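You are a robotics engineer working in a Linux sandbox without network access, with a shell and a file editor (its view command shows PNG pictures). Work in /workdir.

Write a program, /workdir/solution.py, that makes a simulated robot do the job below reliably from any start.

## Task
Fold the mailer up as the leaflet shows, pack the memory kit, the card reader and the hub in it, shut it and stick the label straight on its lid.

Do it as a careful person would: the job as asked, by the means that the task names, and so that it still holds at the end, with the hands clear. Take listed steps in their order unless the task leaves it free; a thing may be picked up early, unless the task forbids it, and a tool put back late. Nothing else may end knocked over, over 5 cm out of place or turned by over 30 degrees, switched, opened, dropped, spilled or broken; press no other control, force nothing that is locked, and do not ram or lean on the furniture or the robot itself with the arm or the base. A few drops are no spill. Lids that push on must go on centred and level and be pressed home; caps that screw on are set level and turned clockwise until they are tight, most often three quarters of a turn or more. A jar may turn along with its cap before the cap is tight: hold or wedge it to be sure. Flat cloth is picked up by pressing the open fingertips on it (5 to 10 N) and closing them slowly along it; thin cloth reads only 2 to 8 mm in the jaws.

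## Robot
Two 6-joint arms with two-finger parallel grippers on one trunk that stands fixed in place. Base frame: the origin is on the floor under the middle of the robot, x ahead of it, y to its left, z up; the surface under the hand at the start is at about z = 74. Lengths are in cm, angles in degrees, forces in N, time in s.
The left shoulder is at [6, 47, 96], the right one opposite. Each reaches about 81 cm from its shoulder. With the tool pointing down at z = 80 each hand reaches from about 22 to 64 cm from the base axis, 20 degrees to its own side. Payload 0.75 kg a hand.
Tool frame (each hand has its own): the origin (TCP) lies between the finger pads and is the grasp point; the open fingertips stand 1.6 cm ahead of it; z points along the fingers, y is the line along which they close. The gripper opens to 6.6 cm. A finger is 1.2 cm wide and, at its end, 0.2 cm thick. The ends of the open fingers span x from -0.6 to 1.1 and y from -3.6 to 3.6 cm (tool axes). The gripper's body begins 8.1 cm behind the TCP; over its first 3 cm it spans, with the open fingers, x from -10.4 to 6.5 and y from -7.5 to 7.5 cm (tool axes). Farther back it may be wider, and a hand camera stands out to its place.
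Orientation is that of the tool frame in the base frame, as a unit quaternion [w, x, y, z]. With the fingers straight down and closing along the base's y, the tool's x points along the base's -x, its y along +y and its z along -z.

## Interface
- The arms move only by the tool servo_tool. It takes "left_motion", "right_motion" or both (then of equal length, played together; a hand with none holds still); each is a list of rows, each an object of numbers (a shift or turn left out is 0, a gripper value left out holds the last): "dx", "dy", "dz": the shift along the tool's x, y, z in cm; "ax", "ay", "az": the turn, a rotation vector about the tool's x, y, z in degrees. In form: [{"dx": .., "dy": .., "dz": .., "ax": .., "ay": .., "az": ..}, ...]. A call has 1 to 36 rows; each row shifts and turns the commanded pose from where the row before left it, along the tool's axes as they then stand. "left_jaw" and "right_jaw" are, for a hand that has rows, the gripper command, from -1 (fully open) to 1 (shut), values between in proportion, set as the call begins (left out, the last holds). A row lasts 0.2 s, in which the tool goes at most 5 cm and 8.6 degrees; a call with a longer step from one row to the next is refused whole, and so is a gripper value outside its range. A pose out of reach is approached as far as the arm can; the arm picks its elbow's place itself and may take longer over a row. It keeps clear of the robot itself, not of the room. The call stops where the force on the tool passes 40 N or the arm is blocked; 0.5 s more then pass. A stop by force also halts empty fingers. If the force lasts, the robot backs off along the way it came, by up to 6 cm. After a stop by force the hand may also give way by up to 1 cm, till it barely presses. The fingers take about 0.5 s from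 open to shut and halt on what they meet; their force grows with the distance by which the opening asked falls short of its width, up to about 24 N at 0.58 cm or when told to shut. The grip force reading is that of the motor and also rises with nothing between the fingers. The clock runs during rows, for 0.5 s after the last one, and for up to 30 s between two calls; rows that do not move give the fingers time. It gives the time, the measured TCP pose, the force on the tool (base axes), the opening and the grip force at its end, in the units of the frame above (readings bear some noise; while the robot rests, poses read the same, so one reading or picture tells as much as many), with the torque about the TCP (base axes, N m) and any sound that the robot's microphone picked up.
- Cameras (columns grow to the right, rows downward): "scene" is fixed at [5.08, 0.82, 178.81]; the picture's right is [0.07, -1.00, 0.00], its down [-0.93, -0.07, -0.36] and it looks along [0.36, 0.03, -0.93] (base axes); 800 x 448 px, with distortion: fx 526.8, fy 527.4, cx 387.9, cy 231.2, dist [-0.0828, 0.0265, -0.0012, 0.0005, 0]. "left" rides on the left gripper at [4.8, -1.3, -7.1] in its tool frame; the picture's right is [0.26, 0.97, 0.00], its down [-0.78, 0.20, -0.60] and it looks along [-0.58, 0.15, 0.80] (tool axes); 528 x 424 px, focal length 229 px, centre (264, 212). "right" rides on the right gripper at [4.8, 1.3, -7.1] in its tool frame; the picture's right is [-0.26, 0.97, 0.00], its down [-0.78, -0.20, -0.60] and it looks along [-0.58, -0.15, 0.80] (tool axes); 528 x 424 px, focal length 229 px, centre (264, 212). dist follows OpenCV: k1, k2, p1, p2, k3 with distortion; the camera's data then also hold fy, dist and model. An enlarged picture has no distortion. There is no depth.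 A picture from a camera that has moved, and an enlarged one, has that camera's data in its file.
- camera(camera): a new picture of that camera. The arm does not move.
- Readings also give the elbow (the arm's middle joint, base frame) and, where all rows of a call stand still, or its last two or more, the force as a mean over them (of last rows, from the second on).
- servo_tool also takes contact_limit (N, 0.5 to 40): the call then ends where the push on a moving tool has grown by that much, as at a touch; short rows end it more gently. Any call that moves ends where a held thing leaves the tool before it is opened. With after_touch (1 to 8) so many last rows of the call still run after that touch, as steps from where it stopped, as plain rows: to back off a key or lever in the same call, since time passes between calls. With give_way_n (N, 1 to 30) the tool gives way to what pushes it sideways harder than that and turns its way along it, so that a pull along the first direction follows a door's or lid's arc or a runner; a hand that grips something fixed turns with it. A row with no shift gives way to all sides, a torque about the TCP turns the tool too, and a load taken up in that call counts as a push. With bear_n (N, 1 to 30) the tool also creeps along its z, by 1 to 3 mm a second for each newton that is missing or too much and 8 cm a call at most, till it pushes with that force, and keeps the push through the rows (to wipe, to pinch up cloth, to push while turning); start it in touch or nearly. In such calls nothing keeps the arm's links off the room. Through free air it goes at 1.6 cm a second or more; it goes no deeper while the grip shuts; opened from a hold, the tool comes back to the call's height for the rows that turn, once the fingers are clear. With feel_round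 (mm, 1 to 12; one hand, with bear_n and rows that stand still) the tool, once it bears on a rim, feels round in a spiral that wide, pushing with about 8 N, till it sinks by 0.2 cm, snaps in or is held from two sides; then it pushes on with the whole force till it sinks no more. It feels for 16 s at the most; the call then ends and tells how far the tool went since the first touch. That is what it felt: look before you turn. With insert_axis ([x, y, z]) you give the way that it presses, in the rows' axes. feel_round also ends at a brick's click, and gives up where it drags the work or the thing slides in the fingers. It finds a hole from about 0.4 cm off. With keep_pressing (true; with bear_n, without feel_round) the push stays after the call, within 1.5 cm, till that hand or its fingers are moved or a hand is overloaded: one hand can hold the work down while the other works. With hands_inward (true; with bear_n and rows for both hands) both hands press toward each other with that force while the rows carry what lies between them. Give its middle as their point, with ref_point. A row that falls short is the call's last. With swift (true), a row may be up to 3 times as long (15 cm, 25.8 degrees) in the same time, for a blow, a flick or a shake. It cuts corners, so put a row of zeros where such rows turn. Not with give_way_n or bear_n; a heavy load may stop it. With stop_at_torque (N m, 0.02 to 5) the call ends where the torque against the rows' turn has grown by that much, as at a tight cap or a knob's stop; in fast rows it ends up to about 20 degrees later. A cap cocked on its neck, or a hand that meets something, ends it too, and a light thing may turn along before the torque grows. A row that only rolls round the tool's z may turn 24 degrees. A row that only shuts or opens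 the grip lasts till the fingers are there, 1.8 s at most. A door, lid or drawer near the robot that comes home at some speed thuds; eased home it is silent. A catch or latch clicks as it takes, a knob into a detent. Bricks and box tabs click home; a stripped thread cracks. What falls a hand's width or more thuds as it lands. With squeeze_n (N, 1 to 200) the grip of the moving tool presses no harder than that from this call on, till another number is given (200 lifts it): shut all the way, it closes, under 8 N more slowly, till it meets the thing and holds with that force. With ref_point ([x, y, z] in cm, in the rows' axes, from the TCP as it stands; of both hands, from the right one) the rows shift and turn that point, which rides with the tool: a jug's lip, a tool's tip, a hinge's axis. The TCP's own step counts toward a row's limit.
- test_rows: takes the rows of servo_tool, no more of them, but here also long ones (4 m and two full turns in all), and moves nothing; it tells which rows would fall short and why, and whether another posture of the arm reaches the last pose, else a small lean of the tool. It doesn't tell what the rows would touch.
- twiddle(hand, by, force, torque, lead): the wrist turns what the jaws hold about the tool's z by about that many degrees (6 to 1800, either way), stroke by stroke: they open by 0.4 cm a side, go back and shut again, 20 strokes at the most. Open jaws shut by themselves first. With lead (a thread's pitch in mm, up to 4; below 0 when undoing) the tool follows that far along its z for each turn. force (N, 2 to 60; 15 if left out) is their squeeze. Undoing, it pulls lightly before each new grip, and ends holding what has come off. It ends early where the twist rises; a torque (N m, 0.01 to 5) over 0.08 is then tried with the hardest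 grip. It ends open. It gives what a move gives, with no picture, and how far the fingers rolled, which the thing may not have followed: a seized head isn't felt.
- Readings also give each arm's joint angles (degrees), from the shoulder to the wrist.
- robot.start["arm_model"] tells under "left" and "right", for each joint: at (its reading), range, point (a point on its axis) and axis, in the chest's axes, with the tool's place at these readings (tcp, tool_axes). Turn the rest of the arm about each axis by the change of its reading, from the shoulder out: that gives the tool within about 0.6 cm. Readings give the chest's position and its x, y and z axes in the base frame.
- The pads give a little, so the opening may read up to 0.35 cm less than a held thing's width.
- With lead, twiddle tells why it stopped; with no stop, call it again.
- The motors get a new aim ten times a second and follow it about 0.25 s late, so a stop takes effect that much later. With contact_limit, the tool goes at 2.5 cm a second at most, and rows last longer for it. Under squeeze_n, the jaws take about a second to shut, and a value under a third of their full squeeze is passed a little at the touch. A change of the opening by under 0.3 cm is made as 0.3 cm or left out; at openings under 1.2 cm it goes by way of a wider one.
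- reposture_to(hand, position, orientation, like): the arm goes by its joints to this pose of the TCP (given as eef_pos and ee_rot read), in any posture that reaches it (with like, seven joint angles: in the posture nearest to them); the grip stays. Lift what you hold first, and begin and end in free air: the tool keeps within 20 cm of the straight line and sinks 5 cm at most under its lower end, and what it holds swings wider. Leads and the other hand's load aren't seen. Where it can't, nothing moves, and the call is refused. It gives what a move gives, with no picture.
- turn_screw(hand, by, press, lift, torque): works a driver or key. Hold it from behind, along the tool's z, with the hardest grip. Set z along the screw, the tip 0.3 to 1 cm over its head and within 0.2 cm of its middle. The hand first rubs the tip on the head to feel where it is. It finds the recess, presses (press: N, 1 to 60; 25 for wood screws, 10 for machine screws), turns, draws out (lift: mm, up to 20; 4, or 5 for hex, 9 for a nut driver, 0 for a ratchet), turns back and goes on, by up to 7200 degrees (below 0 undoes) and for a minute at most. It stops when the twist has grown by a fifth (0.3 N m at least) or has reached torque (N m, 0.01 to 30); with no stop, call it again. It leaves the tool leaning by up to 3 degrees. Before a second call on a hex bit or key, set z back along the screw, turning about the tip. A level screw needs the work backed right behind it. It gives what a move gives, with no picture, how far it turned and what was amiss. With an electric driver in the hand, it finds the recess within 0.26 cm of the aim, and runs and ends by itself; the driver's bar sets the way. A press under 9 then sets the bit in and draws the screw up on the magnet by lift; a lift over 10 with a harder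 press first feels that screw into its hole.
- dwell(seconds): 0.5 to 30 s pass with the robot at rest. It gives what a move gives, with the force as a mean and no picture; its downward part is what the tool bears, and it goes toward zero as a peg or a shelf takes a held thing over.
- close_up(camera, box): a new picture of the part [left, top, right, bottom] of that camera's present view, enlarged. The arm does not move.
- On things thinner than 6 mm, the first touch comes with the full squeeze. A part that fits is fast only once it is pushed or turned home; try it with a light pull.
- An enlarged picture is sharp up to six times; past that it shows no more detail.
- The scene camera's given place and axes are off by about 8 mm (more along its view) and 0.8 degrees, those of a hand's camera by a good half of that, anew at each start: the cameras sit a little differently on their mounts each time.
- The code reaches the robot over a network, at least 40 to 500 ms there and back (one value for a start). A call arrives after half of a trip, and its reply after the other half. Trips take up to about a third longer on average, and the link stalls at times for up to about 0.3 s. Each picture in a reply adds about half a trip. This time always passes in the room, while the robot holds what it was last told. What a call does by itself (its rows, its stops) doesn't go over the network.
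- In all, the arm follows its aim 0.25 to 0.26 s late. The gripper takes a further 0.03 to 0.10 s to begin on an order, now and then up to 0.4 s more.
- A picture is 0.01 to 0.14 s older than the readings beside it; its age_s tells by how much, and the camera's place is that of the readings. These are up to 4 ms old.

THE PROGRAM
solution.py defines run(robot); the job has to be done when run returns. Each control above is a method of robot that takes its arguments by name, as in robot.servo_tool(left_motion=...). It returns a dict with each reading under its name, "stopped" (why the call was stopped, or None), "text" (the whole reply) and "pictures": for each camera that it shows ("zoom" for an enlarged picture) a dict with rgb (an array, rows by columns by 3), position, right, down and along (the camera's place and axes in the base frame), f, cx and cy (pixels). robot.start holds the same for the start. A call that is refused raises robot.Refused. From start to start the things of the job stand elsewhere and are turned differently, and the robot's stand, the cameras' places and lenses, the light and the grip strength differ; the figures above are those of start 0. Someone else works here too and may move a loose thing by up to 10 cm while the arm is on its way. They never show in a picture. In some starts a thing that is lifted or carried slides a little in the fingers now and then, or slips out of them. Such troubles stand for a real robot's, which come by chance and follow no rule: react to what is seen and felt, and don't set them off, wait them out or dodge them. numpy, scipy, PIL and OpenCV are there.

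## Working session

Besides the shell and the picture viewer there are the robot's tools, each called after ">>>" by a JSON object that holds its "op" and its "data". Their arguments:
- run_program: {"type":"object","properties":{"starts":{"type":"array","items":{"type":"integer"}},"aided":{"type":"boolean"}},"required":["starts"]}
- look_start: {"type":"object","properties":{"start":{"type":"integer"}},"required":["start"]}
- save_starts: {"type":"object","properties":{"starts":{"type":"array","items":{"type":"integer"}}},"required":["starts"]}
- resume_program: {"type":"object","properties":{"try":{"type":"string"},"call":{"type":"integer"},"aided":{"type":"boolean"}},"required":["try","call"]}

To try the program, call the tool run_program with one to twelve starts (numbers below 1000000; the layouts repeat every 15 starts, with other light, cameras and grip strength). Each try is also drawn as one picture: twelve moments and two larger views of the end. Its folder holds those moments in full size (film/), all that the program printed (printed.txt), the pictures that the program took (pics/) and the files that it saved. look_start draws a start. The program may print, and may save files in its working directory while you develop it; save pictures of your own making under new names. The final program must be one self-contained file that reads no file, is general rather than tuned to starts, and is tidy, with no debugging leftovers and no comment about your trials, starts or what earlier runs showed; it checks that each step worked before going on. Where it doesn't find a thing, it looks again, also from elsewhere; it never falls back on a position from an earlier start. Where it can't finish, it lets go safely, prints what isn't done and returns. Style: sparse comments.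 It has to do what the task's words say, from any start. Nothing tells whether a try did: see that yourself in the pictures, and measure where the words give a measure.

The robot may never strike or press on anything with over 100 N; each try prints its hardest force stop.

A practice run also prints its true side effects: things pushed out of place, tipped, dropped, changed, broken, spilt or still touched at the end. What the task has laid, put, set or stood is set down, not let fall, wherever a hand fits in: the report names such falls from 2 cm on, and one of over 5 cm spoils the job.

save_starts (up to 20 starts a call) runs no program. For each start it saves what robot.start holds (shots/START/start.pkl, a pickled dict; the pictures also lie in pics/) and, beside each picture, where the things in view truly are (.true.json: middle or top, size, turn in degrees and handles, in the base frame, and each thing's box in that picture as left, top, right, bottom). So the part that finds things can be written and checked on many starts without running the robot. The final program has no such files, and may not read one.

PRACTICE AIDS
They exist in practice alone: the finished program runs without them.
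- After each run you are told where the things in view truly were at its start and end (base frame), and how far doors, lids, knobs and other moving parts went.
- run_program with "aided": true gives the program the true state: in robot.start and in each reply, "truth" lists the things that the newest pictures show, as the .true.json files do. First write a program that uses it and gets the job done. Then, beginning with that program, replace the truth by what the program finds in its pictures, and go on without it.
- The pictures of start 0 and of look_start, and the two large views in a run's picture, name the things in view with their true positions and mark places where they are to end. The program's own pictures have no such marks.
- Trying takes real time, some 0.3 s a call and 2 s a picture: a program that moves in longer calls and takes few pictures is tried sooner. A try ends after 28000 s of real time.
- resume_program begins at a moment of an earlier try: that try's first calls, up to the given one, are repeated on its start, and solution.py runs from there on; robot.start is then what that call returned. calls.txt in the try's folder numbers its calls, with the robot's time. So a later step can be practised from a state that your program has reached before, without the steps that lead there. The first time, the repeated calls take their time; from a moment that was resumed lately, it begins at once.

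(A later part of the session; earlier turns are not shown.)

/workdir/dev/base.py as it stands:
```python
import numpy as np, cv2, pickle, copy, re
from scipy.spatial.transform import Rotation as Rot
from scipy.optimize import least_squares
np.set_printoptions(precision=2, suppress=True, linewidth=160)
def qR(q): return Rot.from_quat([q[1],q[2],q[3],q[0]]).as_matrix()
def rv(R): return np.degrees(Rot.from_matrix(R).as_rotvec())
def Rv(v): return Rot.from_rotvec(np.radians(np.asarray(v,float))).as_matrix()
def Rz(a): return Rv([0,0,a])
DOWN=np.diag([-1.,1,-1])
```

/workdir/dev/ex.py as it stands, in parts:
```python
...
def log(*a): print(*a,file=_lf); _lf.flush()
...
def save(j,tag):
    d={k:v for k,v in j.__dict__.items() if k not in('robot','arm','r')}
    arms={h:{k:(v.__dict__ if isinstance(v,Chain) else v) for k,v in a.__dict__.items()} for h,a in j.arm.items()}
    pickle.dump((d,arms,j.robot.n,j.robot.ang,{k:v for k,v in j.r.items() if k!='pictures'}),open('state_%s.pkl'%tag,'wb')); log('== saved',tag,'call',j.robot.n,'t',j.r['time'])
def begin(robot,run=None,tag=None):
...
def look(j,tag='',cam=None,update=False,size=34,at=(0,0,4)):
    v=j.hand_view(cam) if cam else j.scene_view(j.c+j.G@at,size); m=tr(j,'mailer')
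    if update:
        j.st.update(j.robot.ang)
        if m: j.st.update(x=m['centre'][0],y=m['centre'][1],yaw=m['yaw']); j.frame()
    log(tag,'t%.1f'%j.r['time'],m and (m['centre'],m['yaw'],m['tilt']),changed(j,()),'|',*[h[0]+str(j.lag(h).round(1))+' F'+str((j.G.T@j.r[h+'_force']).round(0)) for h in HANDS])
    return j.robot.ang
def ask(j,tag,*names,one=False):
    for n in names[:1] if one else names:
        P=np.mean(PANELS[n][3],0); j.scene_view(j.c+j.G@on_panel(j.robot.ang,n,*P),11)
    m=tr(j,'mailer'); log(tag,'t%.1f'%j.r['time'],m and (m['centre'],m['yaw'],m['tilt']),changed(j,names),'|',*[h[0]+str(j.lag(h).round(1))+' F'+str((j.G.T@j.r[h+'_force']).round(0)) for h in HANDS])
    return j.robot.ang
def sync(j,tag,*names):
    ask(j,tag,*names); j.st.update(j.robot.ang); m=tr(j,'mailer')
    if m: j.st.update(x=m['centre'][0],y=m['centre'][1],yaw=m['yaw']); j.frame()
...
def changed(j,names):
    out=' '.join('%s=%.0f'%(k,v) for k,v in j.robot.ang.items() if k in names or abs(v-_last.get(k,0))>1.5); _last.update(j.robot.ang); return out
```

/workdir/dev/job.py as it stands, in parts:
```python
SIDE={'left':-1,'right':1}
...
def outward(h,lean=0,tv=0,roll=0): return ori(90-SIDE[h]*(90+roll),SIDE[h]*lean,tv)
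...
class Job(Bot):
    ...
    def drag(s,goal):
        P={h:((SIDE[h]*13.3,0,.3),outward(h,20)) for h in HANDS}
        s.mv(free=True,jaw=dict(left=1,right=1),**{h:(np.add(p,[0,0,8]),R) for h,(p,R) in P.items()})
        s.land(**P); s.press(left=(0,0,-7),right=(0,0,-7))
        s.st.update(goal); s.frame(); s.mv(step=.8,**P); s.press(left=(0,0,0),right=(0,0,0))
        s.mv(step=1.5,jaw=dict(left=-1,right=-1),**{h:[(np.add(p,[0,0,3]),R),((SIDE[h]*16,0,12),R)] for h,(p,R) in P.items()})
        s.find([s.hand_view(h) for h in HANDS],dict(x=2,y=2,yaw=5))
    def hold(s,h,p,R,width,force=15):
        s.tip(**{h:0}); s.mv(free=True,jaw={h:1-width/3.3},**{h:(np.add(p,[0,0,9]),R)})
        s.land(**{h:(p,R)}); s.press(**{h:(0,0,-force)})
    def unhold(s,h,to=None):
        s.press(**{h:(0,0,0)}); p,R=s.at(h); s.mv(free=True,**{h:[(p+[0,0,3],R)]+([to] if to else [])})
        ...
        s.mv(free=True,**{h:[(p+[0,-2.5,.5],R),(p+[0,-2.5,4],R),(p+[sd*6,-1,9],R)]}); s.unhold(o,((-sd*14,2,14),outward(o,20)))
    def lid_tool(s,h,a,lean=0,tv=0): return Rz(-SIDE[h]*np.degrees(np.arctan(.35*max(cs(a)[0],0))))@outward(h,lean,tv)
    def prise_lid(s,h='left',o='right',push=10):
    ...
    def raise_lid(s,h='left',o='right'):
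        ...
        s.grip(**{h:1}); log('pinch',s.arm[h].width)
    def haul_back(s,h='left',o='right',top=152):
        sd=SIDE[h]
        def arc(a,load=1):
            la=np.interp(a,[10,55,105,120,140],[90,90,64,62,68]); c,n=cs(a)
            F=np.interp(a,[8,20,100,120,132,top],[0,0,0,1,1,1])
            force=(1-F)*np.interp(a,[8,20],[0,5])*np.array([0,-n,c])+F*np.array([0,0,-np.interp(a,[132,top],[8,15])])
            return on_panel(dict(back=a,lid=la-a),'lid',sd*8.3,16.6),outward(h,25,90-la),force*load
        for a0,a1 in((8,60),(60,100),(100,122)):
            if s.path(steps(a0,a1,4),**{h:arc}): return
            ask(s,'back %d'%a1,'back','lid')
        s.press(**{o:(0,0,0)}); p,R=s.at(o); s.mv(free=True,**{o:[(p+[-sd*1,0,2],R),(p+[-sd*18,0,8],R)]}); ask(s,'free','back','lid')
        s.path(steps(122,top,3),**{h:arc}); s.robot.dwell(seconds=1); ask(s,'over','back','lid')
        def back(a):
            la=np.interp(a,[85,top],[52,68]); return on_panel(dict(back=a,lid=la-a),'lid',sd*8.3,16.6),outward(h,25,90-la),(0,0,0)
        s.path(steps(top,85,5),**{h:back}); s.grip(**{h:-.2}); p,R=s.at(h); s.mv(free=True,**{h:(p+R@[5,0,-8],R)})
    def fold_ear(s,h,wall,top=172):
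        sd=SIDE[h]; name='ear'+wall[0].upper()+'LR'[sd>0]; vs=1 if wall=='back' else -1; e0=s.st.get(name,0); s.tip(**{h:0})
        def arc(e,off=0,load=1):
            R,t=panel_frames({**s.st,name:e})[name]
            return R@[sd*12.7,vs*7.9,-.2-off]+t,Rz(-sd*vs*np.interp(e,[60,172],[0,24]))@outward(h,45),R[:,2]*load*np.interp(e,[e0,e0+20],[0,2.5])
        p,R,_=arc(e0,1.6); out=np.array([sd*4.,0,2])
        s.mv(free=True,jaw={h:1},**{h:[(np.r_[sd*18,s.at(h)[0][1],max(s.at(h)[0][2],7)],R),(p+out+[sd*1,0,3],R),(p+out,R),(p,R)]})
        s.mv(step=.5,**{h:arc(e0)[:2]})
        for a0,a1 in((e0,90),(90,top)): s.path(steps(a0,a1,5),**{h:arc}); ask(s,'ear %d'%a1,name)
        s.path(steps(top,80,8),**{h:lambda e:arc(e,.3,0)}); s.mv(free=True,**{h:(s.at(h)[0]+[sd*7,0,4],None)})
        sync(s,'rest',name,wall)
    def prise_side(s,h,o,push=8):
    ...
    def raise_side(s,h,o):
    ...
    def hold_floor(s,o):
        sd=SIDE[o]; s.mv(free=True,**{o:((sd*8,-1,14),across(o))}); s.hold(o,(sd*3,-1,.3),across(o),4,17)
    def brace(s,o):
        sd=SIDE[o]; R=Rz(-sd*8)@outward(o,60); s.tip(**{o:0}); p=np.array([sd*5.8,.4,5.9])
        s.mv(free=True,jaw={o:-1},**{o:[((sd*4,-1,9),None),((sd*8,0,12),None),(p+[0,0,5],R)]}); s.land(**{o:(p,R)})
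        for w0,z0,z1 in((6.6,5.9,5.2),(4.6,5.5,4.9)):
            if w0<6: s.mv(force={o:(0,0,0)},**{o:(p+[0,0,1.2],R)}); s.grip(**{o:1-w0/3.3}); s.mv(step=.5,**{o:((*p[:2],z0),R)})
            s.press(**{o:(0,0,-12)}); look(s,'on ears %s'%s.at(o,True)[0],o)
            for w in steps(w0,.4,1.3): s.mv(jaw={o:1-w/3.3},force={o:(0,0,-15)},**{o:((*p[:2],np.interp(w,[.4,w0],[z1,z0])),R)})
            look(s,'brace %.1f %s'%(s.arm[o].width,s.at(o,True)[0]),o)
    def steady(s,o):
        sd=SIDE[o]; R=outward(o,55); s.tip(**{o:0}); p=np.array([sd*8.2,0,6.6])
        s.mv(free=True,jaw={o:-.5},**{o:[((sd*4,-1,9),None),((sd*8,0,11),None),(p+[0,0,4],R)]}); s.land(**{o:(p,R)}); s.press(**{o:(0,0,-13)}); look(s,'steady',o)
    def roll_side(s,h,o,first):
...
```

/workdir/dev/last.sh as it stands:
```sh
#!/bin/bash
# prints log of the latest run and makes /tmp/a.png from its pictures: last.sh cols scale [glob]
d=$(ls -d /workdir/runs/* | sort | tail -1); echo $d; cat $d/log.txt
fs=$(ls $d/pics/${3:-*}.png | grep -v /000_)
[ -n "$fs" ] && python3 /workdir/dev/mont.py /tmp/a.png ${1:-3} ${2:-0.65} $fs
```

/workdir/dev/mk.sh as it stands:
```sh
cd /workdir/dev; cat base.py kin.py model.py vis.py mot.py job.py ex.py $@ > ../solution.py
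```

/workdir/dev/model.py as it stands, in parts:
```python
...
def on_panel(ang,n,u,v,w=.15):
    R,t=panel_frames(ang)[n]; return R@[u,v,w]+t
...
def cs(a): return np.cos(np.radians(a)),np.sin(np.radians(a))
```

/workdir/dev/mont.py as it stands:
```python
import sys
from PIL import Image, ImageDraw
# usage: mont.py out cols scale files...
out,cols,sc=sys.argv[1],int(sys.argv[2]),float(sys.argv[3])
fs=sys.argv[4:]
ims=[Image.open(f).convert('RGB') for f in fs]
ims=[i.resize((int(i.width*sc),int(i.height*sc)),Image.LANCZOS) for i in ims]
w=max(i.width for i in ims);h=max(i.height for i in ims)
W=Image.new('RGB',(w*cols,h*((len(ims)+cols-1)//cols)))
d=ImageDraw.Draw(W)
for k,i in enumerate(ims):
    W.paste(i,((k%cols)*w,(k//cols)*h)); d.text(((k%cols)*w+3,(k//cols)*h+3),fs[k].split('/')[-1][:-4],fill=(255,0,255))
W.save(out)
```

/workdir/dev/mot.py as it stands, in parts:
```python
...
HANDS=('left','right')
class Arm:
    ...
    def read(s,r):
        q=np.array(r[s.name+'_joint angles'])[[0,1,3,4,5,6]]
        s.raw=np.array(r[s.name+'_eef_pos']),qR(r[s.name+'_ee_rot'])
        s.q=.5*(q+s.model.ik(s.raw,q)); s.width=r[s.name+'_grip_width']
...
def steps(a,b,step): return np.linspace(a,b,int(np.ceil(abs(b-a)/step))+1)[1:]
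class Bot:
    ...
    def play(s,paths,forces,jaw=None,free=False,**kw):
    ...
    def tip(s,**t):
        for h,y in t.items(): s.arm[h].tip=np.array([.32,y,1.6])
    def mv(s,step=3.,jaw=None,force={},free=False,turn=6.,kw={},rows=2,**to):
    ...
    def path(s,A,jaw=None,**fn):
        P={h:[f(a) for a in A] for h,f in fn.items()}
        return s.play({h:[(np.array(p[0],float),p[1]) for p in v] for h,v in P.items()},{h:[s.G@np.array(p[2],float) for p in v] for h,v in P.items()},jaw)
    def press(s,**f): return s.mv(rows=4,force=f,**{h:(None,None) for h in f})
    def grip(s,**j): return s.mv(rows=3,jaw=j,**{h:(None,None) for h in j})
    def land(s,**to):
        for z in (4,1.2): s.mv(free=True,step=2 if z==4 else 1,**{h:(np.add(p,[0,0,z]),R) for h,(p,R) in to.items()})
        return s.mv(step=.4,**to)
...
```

```bash
cd /workdir
cat dev/e10.py dev/e11.py dev/e12.py; for r in 030 031 032 033; do echo == $r; cut -c1-190 runs/${r}_start3/log.txt; done
```

```text
def run(robot):
    j=begin(robot,'025','pinch'); h,o='left','right'; sd=SIDE[h]
    p,R=j.at(o); H=((sd*2,-2.5,.4),outward(o,25,-12))
    j.press(**{o:(0,0,0)}); j.mv(free=True,**{o:[(p+[0,0,3],R),(np.add(H[0],[0,0,4]),H[1])]}); j.land(**{o:H}); j.press(**{o:(0,0,-15)}); look(j,'hold')
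    def g(a):
        la=np.interp(a,[12,60,80,100,125,170],[90,90,80,70,65,90])
        return on_panel(dict(back=a,lid=la-a),'lid',sd*8.3,16.6),outward(h,25,90-la),(0,0,0)
    for a0,a1 in ((8,50),(50,80),(80,100),(100,125)):
        if j.path(steps(a0,a1,4),**{h:g}): return
        A=look(j,'back %d'%a1)
    save(j,'b125')
    if A['back']<105: return
    j.press(**{o:(0,0,0)}); p,R=j.at(o); j.mv(free=True,**{o:[(p+[0,0,2],R),(p+[-sd*18,0,6],R)]}); look(j,'free')
    for a0,a1 in ((125,150),(150,172)):
        if j.path(steps(a0,a1,4),**{h:g}): return
        A=look(j,'back %d'%a1)
    save(j,'b170')
    j.path(steps(172,95,5),**{h:g}); j.grip(**{h:-1}); j.mv(**{h:(j.at(h)[0]+[sd*9,0,3],None)}); look(j,'rest'); save(j,'b1')
def run(robot):
    j=begin(robot,'026','b125'); h,o='left','right'; sd=SIDE[h]
    j.press(**{o:(0,0,0)}); p,R=j.at(o); j.mv(free=True,**{o:[(p+[0,0,2],R),(p+[-sd*18,0,6],R),((22,-3,22),None)]})
    def g(a):
        la=np.interp(a,[12,60,80,100,125,170],[90,90,80,70,65,90])
        return on_panel(dict(back=a,lid=la-a),'lid',sd*8.3,16.6),outward(h,25,90-la),(0,0,0)
    j.path(steps(125,146,4),**{h:g})
    ask(j,'max','back','lid')
    for i in range(5): j.robot.dwell(seconds=30); ask(j,'dwelt','back')
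    j.path(steps(146,95,5),**{h:g}); j.grip(**{h:-1}); j.mv(**{h:(j.at(h)[0]+[sd*9,0,3],None)}); ask(j,'rest','back','lid'); 
    j.robot.dwell(seconds=30); ask(j,'rest','back','lid'); look(j,update=True); save(j,'b1')
def run(robot):
    j=begin(robot,'031','f1')
    j.fold_front(); sync(j,'rest','front'); look(j); save(j,'f2')
== 030
touch 8 -7 0.2 t79.5 ([36.8, 6.2, 74.1], -91.0, 0)  | l[ 0.1 -0.3  0.1] F[-10. -15.   6.] r[-0.3  0.1  0.2] F[ 3.  5. 18.]
   4 0.7 [ -3.93 -11.6    0.13] [ 3.  -7.9 -5.1]
   8 3.4 [ -3.95 -11.6    0.41] [ 4.5 -7.9 -6.2]
   14 8.3 [ -3.97 -11.51   0.97] [ 3.4 -9.4 -6.3]
touch 8 -7 0.45 t91.6 ([36.9, 6.2, 74.1], -91.0, 0)  | l[ 0.  -0.2  0.3] F[-11. -17.   8.] r[-0.3  0.1  0.2] F[-4.  9. 17.]
   4 0.9 [ -3.96 -11.54   0.05] [ -5.5 -12.   -3.2]
   8 1.3 [ -3.98 -11.5    0.11] [ -0.1 -11.4  -7.2]
   14 6.2 [ -3.96 -11.48   0.66] [ 1.8 -9.8 -6.6]
touch 12 -7 0.3 t103.3 ([36.9, 6.2, 74.1], -91.0, 0)  | l[ 0.  -0.2  0.2] F[-11. -20.   8.] r[-0.2  0.1  0.2] F[-4. 12. 17.]
   4 0.1 [ -3.96 -11.45   0.06] [ -2.6 -15.7  -3.2]
   8 0.9 [ -3.95 -11.42   0.19] [  2.6 -13.2  -6.6]
   14 6.2 [ -3.97 -11.36   0.78] [  0.1 -14.5  -6.2]
touch 12 -13 0.3 t115.3 ([37.0, 6.2, 74.1], -91.0, 0)  | l[ 0.1 -0.1  0.1] F[ -8. -19.   5.] r[-0.2  0.2  0.3] F[-11.  19.  15.]
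   4 1.1 [ -3.95 -11.41   0.08] [ -1.3 -14.9  -5.1]
   8 3.2 [ -3.96 -11.4    0.33] [  1.5 -14.1  -5.7]
   14 7.3 [ -3.95 -11.34   0.8 ] [  2.3 -13.1  -6.7]
== 031
touch t79.5 ([36.8, 6.2, 74.1], -91.0, 0)  | l[-0.  -0.2  0.1] F[ -9. -18.   6.] r[-0.3  0.1  0.2] F[ 2.  7. 19.]
   15 10.3 [ -4.07 -11.48   1.2 ] [-0.07 -0.28 -0.31] [ -2.2 -13.5  -6.3] [36.8, 6.2, 74.1] -91.0
   24 19.2 [ -4.09 -11.26   2.08] [-0.09 -0.37 -0.31] [ -2.9 -14.6  -5.4] [36.8, 6.2, 74.2] -91.0
   33 5.9 [ -3.96 -10.32   3.09] [ 0.04  0.12 -0.13] [ 2.9 -3.  -4.5] [36.8, 6.2, 74.1] -91.0
   45 5.9 [-4.73 -7.4   4.17] [-0.73  2.24 -0.02] [ 0.5  1.  -4.5] [36.8, 6.2, 74.1] -91.0
   57 5.9 [-4.45 -7.09  4.95] [-0.45  1.59 -0.02] [-1.  -0.9 -4.3] [36.8, 6.2, 74.1] -91.0
   66 5.9 [-4.32 -6.43  5.65] [-0.32  1.41  0.23] [-6.2 -4.5  2.9] [36.8, 6.2, 74.1] -91.0
rest t92.5 ([36.8, 6.2, 74.1], -91.0, 0) front=5.9 | l[-0.1  0.1 -0.1] F[ 6.  5. -3.] r[-0.4  0.1  0.2] F[-1.  3. 18.]
== saved f1 call 73 t 92.5
== 032
push 50 t102.7 ([36.8, 6.2, 74.1], -91.0, 0) front=46.1 | l[-0.1 -0.3  0. ] F[ 5. -2. -2.] r[-0.3  0.1  0.3] F[-2.  5. 17.]
push 90 t106.7 ([36.8, 6.2, 74.1], -91.0, 0) front=92.3 | l[0.  0.3 0.2] F[ 0. -5.  6.] r[-0.3  0.1  0.2] F[-4.  5. 17.]
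push 130 t110.7 ([36.8, 6.2, 74.1], -91.0, 0) front=131.9 | l[-0.   0.2 -0.1] F[-2. -8.  4.] r[-0.3  0.1  0.2] F[-5.  4. 16.]
push 150 t113.2 ([36.9, 6.2, 74.1], -91.0, 0) earFL=-21.3 front=144.7 earFR=-21.3 | l[ 0.  -0.   0.3] F[-11. -16.  26.] r[-0.2  0.2  0.2] F[-7.  9. 15.]
held t113.2 ([36.9, 6.2, 74.1], -91.0, 0) earFL=-22.6 front=144.8 earFR=-22.6 | l[ 0.  -0.   0.3] F[-11. -16.  26.] r[-0.2  0.2  0.2] F[-7.  9. 15.]
rest t124.0 ([36.9, 6.0, 74.2], -91.0, 0) earFL=-8.7 front=82.2 earFR=-8.7 | l[-0.3  0.1 -0.2] F[ 4.  4. -2.] r[ 0.4  0.1 -0.3] F[-8.  6. -2.]
 t124.0 ([36.9, 6.0, 74.2], -91.0, 0) earFL=-9 earFR=-9 front=82 | l[-0.3  0.1 -0.2] F[ 4.  4. -2.] r[ 0.4  0.1 -0.3] F[-8.  6. -2.]
== saved f2 call 93 t 124.0
== 033
find {'x': np.float64(34.3), 'y': np.float64(6.3), 'yaw': np.float64(-88.3)} 485 613
dragged t138.0 ([34.3, 5.9, 74.2], -89.0, 0) earFL=-8.7 front=82.2 earFR=-9.1 | l[ 0.1 -0.1 -0.1] F[ 2.  2. -3.] r[ 0.2  0.1 -0.2] F[-7.  5. -3.]
prised t159.0 ([34.2, 6.1, 74.1], -88.0, 0) earFL=-8.7 front=80.2 earFR=-9.0 wingL=5.9 lid=52.2 | l[-0.4 -0.1 -0.5] F[-0. 15.  3.] r[-0.2 -0.2  0. ] F[  7. -10.  22.]
rest t161.2 ([34.2, 6.1, 74.1], -88.0, 0) earFL=-8.7 front=80.2 earFR=-9.0 lid=20.0 | l[-0.2  0.3  0.3] F[ -7. -10.   0.] r[-0.3 -0.1  0.1] F[ 0.  1. 21.]
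== saved l1 call 120 t 161.2
raised t173.0 ([34.2, 6.1, 74.1], -88.0, 0) earFL=-8.7 front=80.2 earFR=-9.0 back=5.2 wingL=1.6 lid=88.4 | l[-0.3  0.  -0.1] F[ 3.  9. -1.] r[-0.3 -0.1  0. ] F[ 5. -5. 19.]
pinch 0.23
== saved pinch call 132 t 179.9
back 60 t183.3 ([34.1, 6.2, 74.1], -87.0, 0) earFL=-8.7 front=80.2 earFR=-9.0 back=56.7 lid=32.7 | l[-0.3 -0.  -0.1] F[-6. -4. -1.] r[-0.3 -0.2  0.1] F[ 3. -5. 19.]
back 100 t187.0 ([34.1, 6.2, 74.1], -87.0, 0) earFL=-8.7 front=80.2 earFR=-9.0 back=96.2 lid=-27.9 | l[-0.3  0.2  0.2] F[-7. -3.  4.] r[-0.3 -0.2  0.1] F[ 3. -5. 20.]
back 122 t189.7 ([34.1, 6.2, 74.1], -87.0, 0) earFL=-8.7 front=80.2 earFR=-9.0 back=115.4 lid=-53.8 | l[-0.2  0.7  0.4] F[ 2. 10.  9.] r[-0.3 -0.2  0.1] F[ 2. -5. 19.]
free t194.4 ([34.1, 6.2, 74.1], -87.0, 0) earFL=-8.7 front=80.2 earFR=-9.0 back=115.4 lid=-55.5 | l[-0.2  0.3  0.3] F[0. 3. 9.] r[ 0.1  0.2 -0.2] F[-6.  4. -5.]
over t197.9 ([34.1, 6.2, 74.1], -87.0, 0) earFL=-8.7 earBL=-27.1 front=80.2 earFR=-9.0 earBR=-27.1 back=115.4 wingL=-2.1 lid=-84.0 | l[-0.2  0.8  0.8] F[-1.  5. 28.] r[ 0.2  0.  -0.2] F[-5. 
rest t207.4 ([33.9, 6.0, 74.1], -87.0, 0) earFL=-8.7 earBL=-11.0 front=80.2 earFR=-9.0 earBR=-11.0 back=115.4 lid=-32.9 | l[-0.5  0.2 -0.2] F[ 2.  1. -3.] r[ 0.3  0.  -0.1] F[-5.  3. -3.]
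 t207.4 ([33.9, 6.0, 74.1], -87.0, 0) earFR=-9 earBR=-11 earBL=-11 lid=-33 | l[-0.5  0.2 -0.2] F[ 2.  1. -3.] r[ 0.3  0.  -0.1] F[-5.  3. -3.]
== saved b1 call 157 t 207.4
```

```bash
cd /workdir; tail -22 runs/031_start3/solution.py; grep -n "def lift_front" -A11 runs/031_start3/solution.py; cat runs/027_start3/log.txt | cut -c1-200
```

```text
    return j.robot.ang
def ask(j,tag,*names):
    for n in names:
        P=np.mean(PANELS[n][3],0); j.scene_view(j.c+j.G@on_panel(j.robot.ang,n,*P),11)
    m=tr(j,'mailer'); log(tag,'t%.1f'%j.r['time'],m and (m['centre'],m['yaw'],m['tilt']),' '.join('%s=%.1f'%kv for kv in j.robot.ang.items() if abs(kv[1])>1.5),'|',*[h[0]+str(j.lag(h).round(1))+' F'+str((j.G.T@j.r[h+'_force']).round(0)) for h in HANDS])
    return j.robot.ang
def sync(j,tag,*names):
    ask(j,tag,*names); j.st.update(j.robot.ang); m=tr(j,'mailer')
    if m: j.st.update(x=m['centre'][0],y=m['centre'][1],yaw=m['yaw']); j.frame()
def run(robot):
    j=s=begin(robot,'029','f1'); h,o='left','right'; sd=-1; H=s.at(o)
    def arc(a):
        c,n=cs(a); F=np.interp(a,[0,30,66],[11,9,3]); N=np.interp(a,[0,8],[0,4.5])
        return on_panel(dict(front=a),'front',sd*4,-11.4)-[0,0,.2],outward(h,0,np.interp(a,[0,30],[-7,-2])),(0,F*c+N*n,-F*n+N*c)
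    p,R,F=arc(0); s.land(**{h:(p+[0,-1.2,0],R)})
    s.mv(step=.3,force={h:F,o:(0,-8,-16)},**{h:(p,R),o:(None,None)}); look(s,'touch',h)
    for a0,a1 in((0,15),(15,24),(24,33),(33,45),(45,57),(57,66)):
        s.path(steps(a0,a1,3),**{h:arc,o:lambda a:(*H,(0,np.interp(a,[30,66],[-8,-3]),-16))}); s.hand_view(h); log('  ',a1,s.robot.new.get('front'),s.at(h,True)[0],s.lag(h),s.G.T@s.r['left_force'],tr(s,'mailer')['centre'],tr(s,'mailer')['yaw'])
    p,R=s.at(h); s.mv(free=True,force={h:(0,0,0),o:(0,0,-15)},**{h:[(p+[0,-1,2.5],R),(p+[0,-1,4],outward(h,20))],o:(None,None)})
    sync(j,'rest','front'); save(j,'f1')
    if j.st['front']<15: return
    j.fold_front(); sync(j,'rest','front'); look(j); save(j,'f2')
360:    def lift_front(s,h='left',o='right'):
361-        sd=SIDE[h]; s.tip(**{h:sd*3.3}); s.mv(free=True,jaw={h:-1},**{h:((sd*8,-10,9),outward(h,10))})
362-        H=((-sd*1,5.6,.3),outward(o,38)); s.hold(o,*H,6.6)
363-        def arc(a):
364-            c,n=cs(a); F=np.interp(a,[0,35,65],[8,6,2])
365-            return on_panel(dict(front=a),'front',sd*4,-11.3)-[0,0,np.interp(a,[0,60],[.2,.4])],outward(h,0,np.interp(a,[0,30],[-7,0])),(0,F*c,-F*n)
366-        p,R,F=arc(0); s.land(**{h:(p+[0,-1.2,0],R)})
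367-        s.mv(step=.3,force={h:F,o:(0,-6,-16)},**{h:(p,R),o:(None,None)}); look(s,'touch',h)
368-        s.path(steps(0,66,3),**{h:arc,o:lambda a:(*H,(0,np.interp(a,[30,66],[-6,-1]),-16))}); ask(s,'lifted','front')
369-        p,R=s.at(h); s.mv(free=True,force={h:(0,0,0),o:(0,0,-15)},**{h:[(p+[0,-1,2.5],R),(p+[0,-1,4],outward(h,20))],o:(None,None)})
370-    def fold_front(s,h='left',o='right',top=150):
371-        sd=SIDE[h]; R=outward(h,20); s.tip(**{h:0}); a0=s.st['front']; H=s.at(o)
max t164.5 ([34.3, 4.7, 74.1], -88.0, 0) earBL=-29.1 earBR=-16.7 back=149.2 lid=-57.1 | l[1.3 0.8 2.3] F[-3. -1. 22.] r[ 0.   0.1 -0.2] F[ 0. -0. -4.]
dwelt t164.5 ([34.1, 4.9, 74.2], -89.0, 0) earBL=-71.9 earBR=-16.7 back=160.4 lid=-67.9 | l[1.3 0.8 2.3] F[-3. -1. 22.] r[ 0.   0.1 -0.2] F[ 0. -0. -4.]
rest t203.2 ([34.2, 6.1, 74.1], -91.0, 0) earBL=-40.8 earBR=-16.7 back=93.3 lid=-27.0 | l[-0.1  0.1 -0.2] F[ 3.  7. -3.] r[0.  0.3 0.4] F[-1.  2. -1.]
rest t203.2 ([34.2, 6.1, 74.1], -91.0, 0) earBL=-40.8 earBR=-16.7 back=93.3 lid=-27.0 | l[-0.1  0.1 -0.2] F[ 3.  7. -3.] r[0.  0.3 0.4] F[-1.  2. -1.]
 t203.2 ([34.2, 6.1, 74.1], -91.0, 0) earBL=-41 lid=-27 back=93 | l[-0.1  0.1 -0.2] F[ 2.  7. -3.] r[-0.   0.3  0.4] F[-1.  1. -1.]
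== saved b1 call 130 t 203.2
[{'name': 'mailer', 'centre': [34.2, 6.1, 74.1], 'size': [18.6, 10.8, 0.3], 'yaw': -91.0, 'tilt': 0, 'foot_top_z': [74.0, 74.3]}, {'name': 'memory kit', 'centre': [45.4, 42.0, 75.2], 'size': [14.0, 4.
```

```bash
cd /workdir; python3 - <<'E'
s=open('dev/job.py').read()
a=s.index("    def lift_front"); b=s.index("    def lid_tool")
s=s[:a]+'''    def bear_down(s,h,arc,angle,goal):
        force=14
        for _ in range(24):
            a=angle(*s.at(h,True))
            if a>goal: return True
            force=np.clip(force+np.clip(30-np.linalg.norm(s.r[h+'_force']),-3,3),10,28); p,R,F=arc(a+5)
            if s.mv(rows=4,force={h:np.array(F)*force/np.linalg.norm(F)},**{h:(p,R)}): force-=8
            log('   bear %.0f %.0f'%(a,force),s.G.T@s.r[h+'_force'])
    def lift_front(s,h='left',o='right',push=12):
        sd=SIDE[h]; a0=s.st.get('front',0); H=s.at(o); gap=min(6.4*cs(a0)[1],2); s.tip(**{h:sd*3.3}); u=sd*4.5
        def arc(a):
            c,n=cs(a); F=np.interp(a,[0,25,60],[push,push*.85,0])*np.interp(a0,[2,8],[1,.6]); N=np.interp(a,[a0,a0+8],[0,4.5])
            edge=on_panel(dict(front=min(a,90)),'front',u,np.interp(a,[25,60],[-11.4,-11.6]),0)-[0,0,np.interp(a,[50,90],[gap+.05,1.2])]
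            return edge if a<=90 else on_panel(dict(front=a),'front',u,np.interp(a,[90,130],[-10.6,-11]),0),outward(h,np.interp(a,[30,90],[0,22]),np.interp(a,[0,30],[-7,-2])),(0,F*c+N*n*np.interp(a,[132,145],[1,.6]),-F*n+N*c)
        def holder(a): return (*H,(0,-np.interp(a,[30,60,130],[arc(a0)[2][1]*.7,3,1]),-17))
        p,R,F=arc(a0); s.land(**{h:(p+[0,-1.3,0],R)}); s.mv(step=.3,force={h:F,o:holder(0)[2]},**{h:(p,R),o:(None,None)})
        top=28 if a0<4 else 135; s.path(steps(a0,top,3),**{h:arc,o:holder}); ask(s,'lifted','front')
        if top>90:
            s.bear_down(h,arc,lambda p,R:180-np.degrees(np.arcsin(np.clip((p[2]-.3)/5.6,0,1))),166); ask(s,'over','front')
            s.path(steps(168,110,6),**{h:lambda a:(*arc(a)[:2],(0,0,0))})
        p,R=s.at(h); s.mv(free=True,force={h:(0,0,0),o:(0,0,-17)},**{h:[(p+[0,-1.5,2],R),(p+[sd*2,-1.5,5],outward(h,20))],o:(None,None)})
    def front_wall(s,h='left',o='right'):
        sd=SIDE[h]; s.tip(**{h:sd*3.3}); s.mv(free=True,jaw={h:-1},**{h:((sd*8,-10,9),outward(h,10))}); s.hold(o,(-sd*1,5.8,.3),outward(o,38),6.6,17)
        for _ in range(4):
            s.lift_front(); sync(s,'rest','front')
            if s.st['front']>70: break
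        s.unhold(o,((-sd*14,2,14),outward(o,20))); s.mv(free=True,**{h:((sd*15,-2,13),outward(h,20))})
'''+s[b:]
a=s.index("    def haul_back"); b=s.index("    def fold_ear")
s=s[:a]+'''    def haul_back(s,h='left',o='right'):
        sd=SIDE[h]
        def at(a,la): return on_panel(dict(back=a,lid=la-a),'lid',sd*8.3,16.6),outward(h,25,90-la)
        def arc(a):
            c,n=cs(a); F=np.interp(a,[120,132],[0,1])
            return *at(a,np.interp(a,[10,55,105,120,135,150],[90,90,64,62,85,105])),(1-F)*np.interp(a,[8,20],[0,5])*np.array([0,-n,c])+F*np.array([0,0,-10])
        if s.path(steps(8,122,4),**{h:arc}): return
        s.press(**{o:(0,0,0)}); p,R=s.at(o); s.mv(free=True,**{o:[(p+[-sd*1,0,2],R),(p+[-sd*18,0,8],R)]})
        s.path(steps(122,140,3),**{h:arc}); ask(s,'free','back','lid')
        s.bear_down(h,arc,lambda p,R:180-np.degrees(np.arcsin(np.clip((p[2]-.15-4.73*np.hypot(R[0,1],R[1,1]))/6.46,0,1))),166); ask(s,'over','back','lid')
        s.mv(step=1,force={h:(0,0,-12)},**{h:[at(166,la) for la in(100,90,80)]})
        s.path(steps(166,95,5),**{h:lambda a:(*at(a,np.interp(a,[95,130,166],[58,62,80])),(0,0,np.interp(a,[130,166],[0,-12])))})
        s.grip(**{h:-.2}); p,R=s.at(h); s.mv(free=True,**{h:(p+R@[5,0,-8],R)})
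'''+s[b:]
a=s.index("        for w0,z0,z1 in("); b=s.index("    def steady")
s=s[:a]+'''        s.press(**{o:(0,0,-12)}); look(s,'on ears %s'%s.at(o,True)[0],o)
        for w in steps(6.6,.4,1.3): s.mv(jaw={o:1-w/3.3},force={o:(0,0,-15)},**{o:((*p[:2],np.interp(w,[.4,6.6],[5,5.9])),R)})
        look(s,'brace %.1f %s'%(s.arm[o].width,s.at(o,True)[0]),o)
'''+s[b:]
open('dev/job.py','w').write(s)
E
cat > dev/e16.py <<'E'
def run(robot):
    j=s=begin(robot,'019','flat'); sync(j,'start','front')
    j.drag(dict(x=37,y=6,yaw=-90)); look(j,'dragged',update=True)
    j.front_wall(); save(j,'f2')
    if j.st['front']<70: return
    j.drag(dict(x=33.3,y=6,yaw=-90)); sync(j,'dragged','front')
    j.prise_lid(); sync(j,'rest','lid','back')
    if j.st['lid']<3: return
    j.raise_lid(); save(j,'pinch')
    j.haul_back(); sync(j,'rest','back','lid','earBL','earBR'); look(j); save(j,'b1')
E
sh dev/mk.sh e16.py
```

```text
(no output)
```

>>> {"op": "resume_program", "data": {"try": "runs/019_start3", "call": 39, "aided": true}}

```text
start 3: the program ran to its end; ended at 278 s after 152 calls; force stops 1, the hardest at 40 N; side effects: none; picture: runs/050_start3/film.png
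truly, at the start (base frame, cm): mailer middle [35.4, 11.3, 74.1], turned -87.0 degrees; memory kit middle [45.4, 42.0, 75.2], turned 82.0 degrees; mailer inside top [35.8, 11.3, 74.3], turned -87.0 degrees; card reader middle [52.9, 40.9, 75.2], turned 82.0 degrees; hub middle [60.5, 39.9, 75.2], turned 82.0 degrees; label middle [32.9, -32.3, 81.5], turned -95.0 degrees; mailer right outer wall middle [35.9, -1.3, 74.1], turned to -0.0 degrees (shut 90.0, open 0.0); mailer right wall top middle [36.1, -4.8, 74.1], turned to 0.0 degrees (shut 90.0, open 0.0); mailer right inner wall middle [36.2, -8.4, 74.1], turned to 0.0 degrees (shut 90.0, open 0.0); mailer right front ear middle [27.4, -0.4, 74.1], turned to -0.0 degrees (shut 90.0, open 0.0); mailer right back ear middle [44.4, 0.3, 74.1], turned to 0.0 degrees (shut 90.0, open 0.0); mailer left inner wall middle [34.5, 31.0, 74.1], turned to 0.0 degrees (shut 90.0, open 0.0); mailer left wall top middle [34.6, 27.5, 74.1], turned to 0.0 degrees (shut 90.0, open 0.0); order tray middle [52.9, 40.9, 74.4], turned 82.0 degrees; mailer left back ear middle [43.3, 23.1, 74.1], turned to 0.0 degrees (shut 90.0, open 0.0); mailer front wall middle [26.7, 10.9, 74.1], turned to 0.0 degrees (shut 90.0, open 0.0)
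truly, at the end (base frame, cm): mailer middle [34.0, 6.2, 74.2], turned -89.0 degrees; memory kit middle [45.4, 42.0, 75.2], turned 82.0 degrees; mailer inside top [34.4, 6.2, 74.3], turned -89.0 degrees; card reader middle [52.9, 40.9, 75.2], turned 82.0 degrees; hub middle [60.5, 39.9, 75.2], turned 82.0 degrees; label middle [32.9, -32.3, 81.5], turned -95.0 degrees; mailer left lid wing middle [42.0, 17.0, 85.0], turned to -0.5 degrees (shut 90.0, open 0.0); mailer right front ear middle [28.1, -5.2, 77.2], turned to -12.9 degrees (shut 90.0, open 0.0); mailer right wall top middle [34.4, -9.9, 74.2], turned to 0.2 degrees (shut 90.0, open 0.0); mailer right inner wall middle [34.5, -13.5, 74.2], turned to 0.0 degrees (shut 90.0, open 0.0); mailer right outer wall middle [34.3, -6.4, 74.2], turned to -0.0 degrees (shut 90.0, open 0.0); mailer right lid wing middle [42.5, -4.2, 85.0], turned to 0.0 degrees (shut 90.0, open 0.0); mailer right back ear middle [41.3, -4.3, 77.3], turned to -45.3 degrees (shut 90.0, open 0.0); mailer left back ear middle [40.8, 17.1, 77.3], turned to -45.3 degrees (shut 90.0, open 0.0); mailer tuck flap middle [46.9, 6.6, 91.7], turned to 0.0 degrees (shut 90.0, open 0.0); mailer lid middle [42.3, 6.4, 85.0], turned to -35.8 degrees (shut 90.0, open 0.0)
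truly, parts that move: mailer right outer wall turns from 90 (shut) to 0 (open) degrees: -0 at the start, -0 to 0.1 on the way, -0 at the end; mailer right wall top turns from 90 (shut) to 0 (open) degrees: 0 at the start, 0 to 0.2 on the way, 0.2 at the end; mailer right inner wall turns from 90 (shut) to 0 (open) degrees: 0 at the start, 0 to 0 on the way, 0 at the end; mailer right front ear turns from 90 (shut) to 0 (open) degrees: -0 at the start, -27 to -0 on the way, -12.9 at the end; mailer right back ear turns from 90 (shut) to 0 (open) degrees: 0 at the start, -45.3 to 0.1 on the way, -45.3 at the end; mailer left inner wall turns from 90 (shut) to 0 (open) degrees: 0 at the start, 0 to 0 on the way, -0 at the end; mailer left wall top turns from 90 (shut) to 0 (open) degrees: 0 at the start, 0 to 0.2 on the way, 0.1 at the end; mailer left back ear turns from 90 (shut) to 0 (open) degrees: 0 at the start, -78.8 to 0.1 on the way, -45.3 at the end
```

```bash
cd /workdir; dev/last.sh 2 0.8 '*zoom' | sed 's/| l.*//' 
```

```text
/workdir/runs/050_start3
start t48.3 ([36.8, 6.2, 74.2], -90.0, 0) front=0 
find {'x': np.float64(37.3), 'y': np.float64(6.3), 'yaw': np.float64(-90.3)} 461 605
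dragged t62.3 ([37.2, 6.0, 74.2], -91.0, 0)  
lifted t81.4 ([37.2, 6.2, 74.1], -90.0, 0) front=0 
rest t83.5 ([37.2, 6.2, 74.1], -90.0, 0) front=0 
lifted t92.9 ([37.2, 6.2, 74.1], -91.0, 0) front=22 
rest t95.0 ([37.2, 6.2, 74.1], -91.0, 0) front=5 
lifted t111.9 ([37.2, 6.2, 74.1], -91.0, 0) front=135 
   bear 137 17 [ -6.04 -14.71  16.6 ]
   bear 144 20 [ -9.49 -18.07  21.7 ]
   bear 145 20 [-10.26 -19.68  24.1 ]
   bear 145 17 [ -8.24 -15.25  22.1 ]
   bear 145 19 [ -7.73 -15.54  24.8 ]
   bear 146 19 [ -8.13 -15.34  25.2 ]
   bear 146 18 [ -9.88 -18.18  24.3 ]
   bear 145 17 [ -9.44 -15.07  20.7 ]
   bear 145 19 [ -5.28 -12.59  22.9 ]
   bear 145 22 [ -5.07 -13.39  25.  ]
   bear 145 23 [-10.17 -19.28  26.3 ]
   bear 146 20 [ -8.1  -17.14  26.3 ]
   bear 146 18 [ -9.42 -16.27  24.2 ]
   bear 146 17 [ -5.08 -12.89  20.  ]
   bear 146 20 [ -8.11 -16.84  20.6 ]
   bear 146 23 [ -6.13 -15.61  25.2 ]
   bear 146 22 [ -8.61 -16.95  24.9 ]
   bear 146 21 [ -9.29 -18.06  23.  ]
   bear 146 20 [ -8.8  -17.16  21.6 ]
   bear 146 21 [ -6.83 -15.32  23.3 ]
   bear 145 23 [ -4.28 -12.78  22.5 ]
   bear 145 26 [ -4.68 -12.48  24.8 ]
   bear 146 27 [ -5.64 -15.    28.3 ]
   bear 146 25 [ -6.43 -15.51  26.9 ]
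over t149.8 ([37.5, 6.1, 74.1], -92.0, 0) earFL=-27 front=146 earFR=-27 
rest t154.2 ([37.5, 6.1, 74.1], -92.0, 0) earFL=-13 front=87 earFR=-13 
== saved f2 call 111 t 159.8
find {'x': np.float64(34.4), 'y': np.float64(6.0), 'yaw': np.float64(-88.8)} 513 634
dragged t173.5 ([34.3, 5.8, 74.2], -89.0, 0) front=87 
prised t194.8 ([34.1, 6.0, 74.1], -89.0, 0) back=-0 wingL=6 lid=53 
rest t196.8 ([34.2, 6.1, 74.1], -89.0, 0) back=-0 wingL=1 lid=20 
raised t208.8 ([34.2, 6.1, 74.1], -89.0, 0) back=6 lid=85 
pinch 0.23
== saved pinch call 150 t 215.4
free t227.8 ([33.7, 6.2, 74.2], -88.0, 0) earBL=-5 earBR=-4 back=138 wingL=-3 lid=-47 
   bear 138 17 [ 2.6  -0.05 17.2 ]
   bear 142 20 [ 2.43  1.96 17.7 ]
   bear 146 23 [ 1.82  1.27 21.  ]
   bear 150 26 [-2.86 -3.45 33.6 ]
   bear 153 23 [-1.36 -3.38 27.2 ]
   bear 159 26 [-4.07 -4.13 29.7 ]
  !! 163 239.7 ['stopped in row 4 (left hand): the force on the tool passed its limit at 40 N (the readings are from after the stop); the commanded pose is now the measured one']
   bear 165 17 [-1.41 -0.58  5.6 ]
   bear 163 20 [-9.87 -9.83 27.4 ]
   bear 164 20 [-9.6  -5.83 29.4 ]
   bear 165 18 [-11.95  -8.49  28.1 ]
   bear 165 16 [-8.3  -5.66 26.  ]
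   bear 165 19 [-8.79 -4.95 29.5 ]
   bear 165 17 [-11.03  -7.41  26.3 ]
   bear 165 18 [-8.72 -6.95 27.9 ]
   bear 165 18 [-8.71 -6.15 27.  ]
   bear 165 19 [-6.09 -5.19 28.1 ]
   bear 165 20 [-7.8  -5.76 29.7 ]
   bear 165 18 [-8.99 -5.34 25.3 ]
   bear 165 21 [-7.8  -5.86 28.8 ]
   bear 165 21 [-8.49 -5.25 32.4 ]
   bear 165 18 [-9.22 -6.84 27.6 ]
   bear 165 18 [-10.3   -5.62  25.7 ]
   bear 165 19 [-8.01 -5.96 28.6 ]
   bear 165 19 [-7.59 -5.37 29.2 ]
over t266.1 ([33.8, 6.0, 74.1], -88.0, 0) earBL=-79 front=85 back=163 wingL=-1 lid=-56 
rest t275.9 ([34.0, 6.2, 74.2], -89.0, 0) earBL=-45 earBR=-45 back=91 lid=-36 
 t275.9 ([34.0, 6.2, 74.2], -89.0, 0)  
== saved b1 call 191 t 275.9
```

```bash
cd /workdir
python3 - <<'E'
s=open('dev/job.py').read()
s=s.replace("angle(*s.at(h,True))\n            if a>goal","angle(*s.at(h,True))\n            if a>goal").replace(",166); ask(s,'over'",",160); ask(s,'over'")
open('dev/job.py','w').write(s)
E
cat > dev/e16.py <<'E'
def run(robot):
    j=s=begin(robot,'050','b1'); changed(j,())
    j.mv(free=True,**{h:((SIDE[h]*18,0,14),outward(h,20)) for h in HANDS})
    j.drag(dict(x=38.6,y=5,yaw=-90)); look(j,'dragged',update=True); save(j,'drag')
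    for h,o in(('right','left'),('left','right')):
        sd=SIDE[h]; j.mv(free=True,**{h:((sd*22,2,14),outward(h,30))}); j.hold_floor(o)
        for wall in('back','front'): j.fold_ear(h,wall)
        if h=='right': j.unhold(o); j.mv(free=True,**{o:(j.at(o)[0]+[-sd*3,-1,8],None)})
    look(j,update=True); save(j,'ears')
    j.prise_side('left','right')
    if j.st['innerL']<8: return
    j.raise_side('left','right'); save(j,'s2')
    if j.st['outerL']<15: return
    j.roll_side('left','right',True); look(s,'',update=True); save(j,'left')
    if min(j.st['earFR'],j.st['earBR'])<68 or j.clicks<2: return
    j.hold_floor('left'); j.prise_side('right','left')
    if j.st['innerR']<8: return
    j.raise_side('right','left'); save(j,'s2R')
    if j.st['outerR']<15: return
    j.roll_side('right','left',False); look(s,'',update=True); save(j,'box')
E
sh dev/mk.sh e16.py
```

```text
(no output)
```

>>> {"op": "resume_program", "data": {"try": "runs/050_start3", "call": 191, "aided": true}}

```text
start 3: the program ran to its end; ended at 529 s after 163 calls; force stops 1, the hardest at 40 N; side effects: none; picture: runs/051_start3/film.png
truly, at the start (base frame, cm): mailer middle [35.4, 11.3, 74.1], turned -87.0 degrees; memory kit middle [45.4, 42.0, 75.2], turned 82.0 degrees; mailer inside top [35.8, 11.3, 74.3], turned -87.0 degrees; card reader middle [52.9, 40.9, 75.2], turned 82.0 degrees; hub middle [60.5, 39.9, 75.2], turned 82.0 degrees; label middle [32.9, -32.3, 81.5], turned -95.0 degrees; mailer right outer wall middle [35.9, -1.3, 74.1], turned to -0.0 degrees (shut 90.0, open 0.0); mailer right wall top middle [36.1, -4.8, 74.1], turned to 0.0 degrees (shut 90.0, open 0.0); mailer right inner wall middle [36.2, -8.4, 74.1], turned to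 0.0 degrees (shut 90.0, open 0.0); mailer right front ear middle [27.4, -0.4, 74.1], turned to -0.0 degrees (shut 90.0, open 0.0); mailer right back ear middle [44.4, 0.3, 74.1], turned to 0.0 degrees (shut 90.0, open 0.0); mailer left inner wall middle [34.5, 31.0, 74.1], turned to 0.0 degrees (shut 90.0, open 0.0); mailer left wall top middle [34.6, 27.5, 74.1], turned to 0.0 degrees (shut 90.0, open 0.0); order tray middle [52.9, 40.9, 74.4], turned 82.0 degrees; mailer left back ear middle [43.3, 23.1, 74.1], turned to 0.0 degrees (shut 90.0, open 0.0); mailer front wall middle [26.7, 10.9, 74.1], turned to 0.0 degrees (shut 90.0, open 0.0)
truly, at the end (base frame, cm): mailer middle [38.9, 5.5, 74.1], turned -91.0 degrees; memory kit middle [45.4, 42.0, 75.2], turned 82.0 degrees; mailer inside top [39.3, 5.5, 74.3], turned -91.0 degrees; card reader middle [52.9, 40.9, 75.2], turned 82.0 degrees; hub middle [60.5, 39.9, 75.2], turned 82.0 degrees; label middle [32.9, -32.3, 81.5], turned -95.0 degrees; mailer left wall top middle [39.1, 18.9, 79.6], turned to 41.2 degrees (shut 90.0, open 0.0); mailer left inner wall middle [39.1, 15.8, 80.7], turned to 72.5 degrees (shut 90.0, open 0.0); mailer left lid wing middle [47.3, 16.0, 85.0], turned to -0.5 degrees (shut 90.0, open 0.0); mailer right lid wing middle [46.9, -5.2, 85.0], turned to 0.0 degrees (shut 90.0, open 0.0); mailer left outer wall middle [39.1, 16.9, 76.7], turned to 51.5 degrees (shut 90.0, open 0.0); mailer left front ear middle [35.9, 14.6, 77.4], turned to 89.5 degrees (shut 90.0, open 0.0); mailer left back ear middle [42.0, 14.6, 77.2], turned to 87.7 degrees (shut 90.0, open 0.0); mailer right front ear middle [35.5, -4.1, 77.4], turned to 74.6 degrees (shut 90.0, open 0.0); mailer right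 back ear middle [41.8, -4.3, 77.2], turned to 71.1 degrees (shut 90.0, open 0.0); mailer right wall top middle [38.6, -10.7, 74.2], turned to 0.2 degrees (shut 90.0, open 0.0)
truly, parts that move: mailer right outer wall turns from 90 (shut) to 0 (open) degrees: -0 at the start, -0 to 1.3 on the way, 0.7 at the end; mailer right wall top turns from 90 (shut) to 0 (open) degrees: 0 at the start, 0 to 0.2 on the way, 0.2 at the end; mailer right inner wall turns from 90 (shut) to 0 (open) degrees: 0 at the start, 0 to 0 on the way, -0 at the end; mailer right front ear turns from 90 (shut) to 0 (open) degrees: -0 at the start, -27 to 172 on the way, 74.6 at the end; mailer right back ear turns from 90 (shut) to 0 (open) degrees: 0 at the start, -57.9 to 165.6 on the way, 71.1 at the end; mailer left inner wall turns from 90 (shut) to 0 (open) degrees: 0 at the start, 0 to 123.9 on the way, 72.5 at the end; mailer left wall top turns from 90 (shut) to 0 (open) degrees: 0 at the start, -0.3 to 72.6 on the way, 41.2 at the end; mailer left back ear turns from 90 (shut) to 0 (open) degrees: 0 at the start, -78.8 to 167 on the way, 87.7 at the end
```

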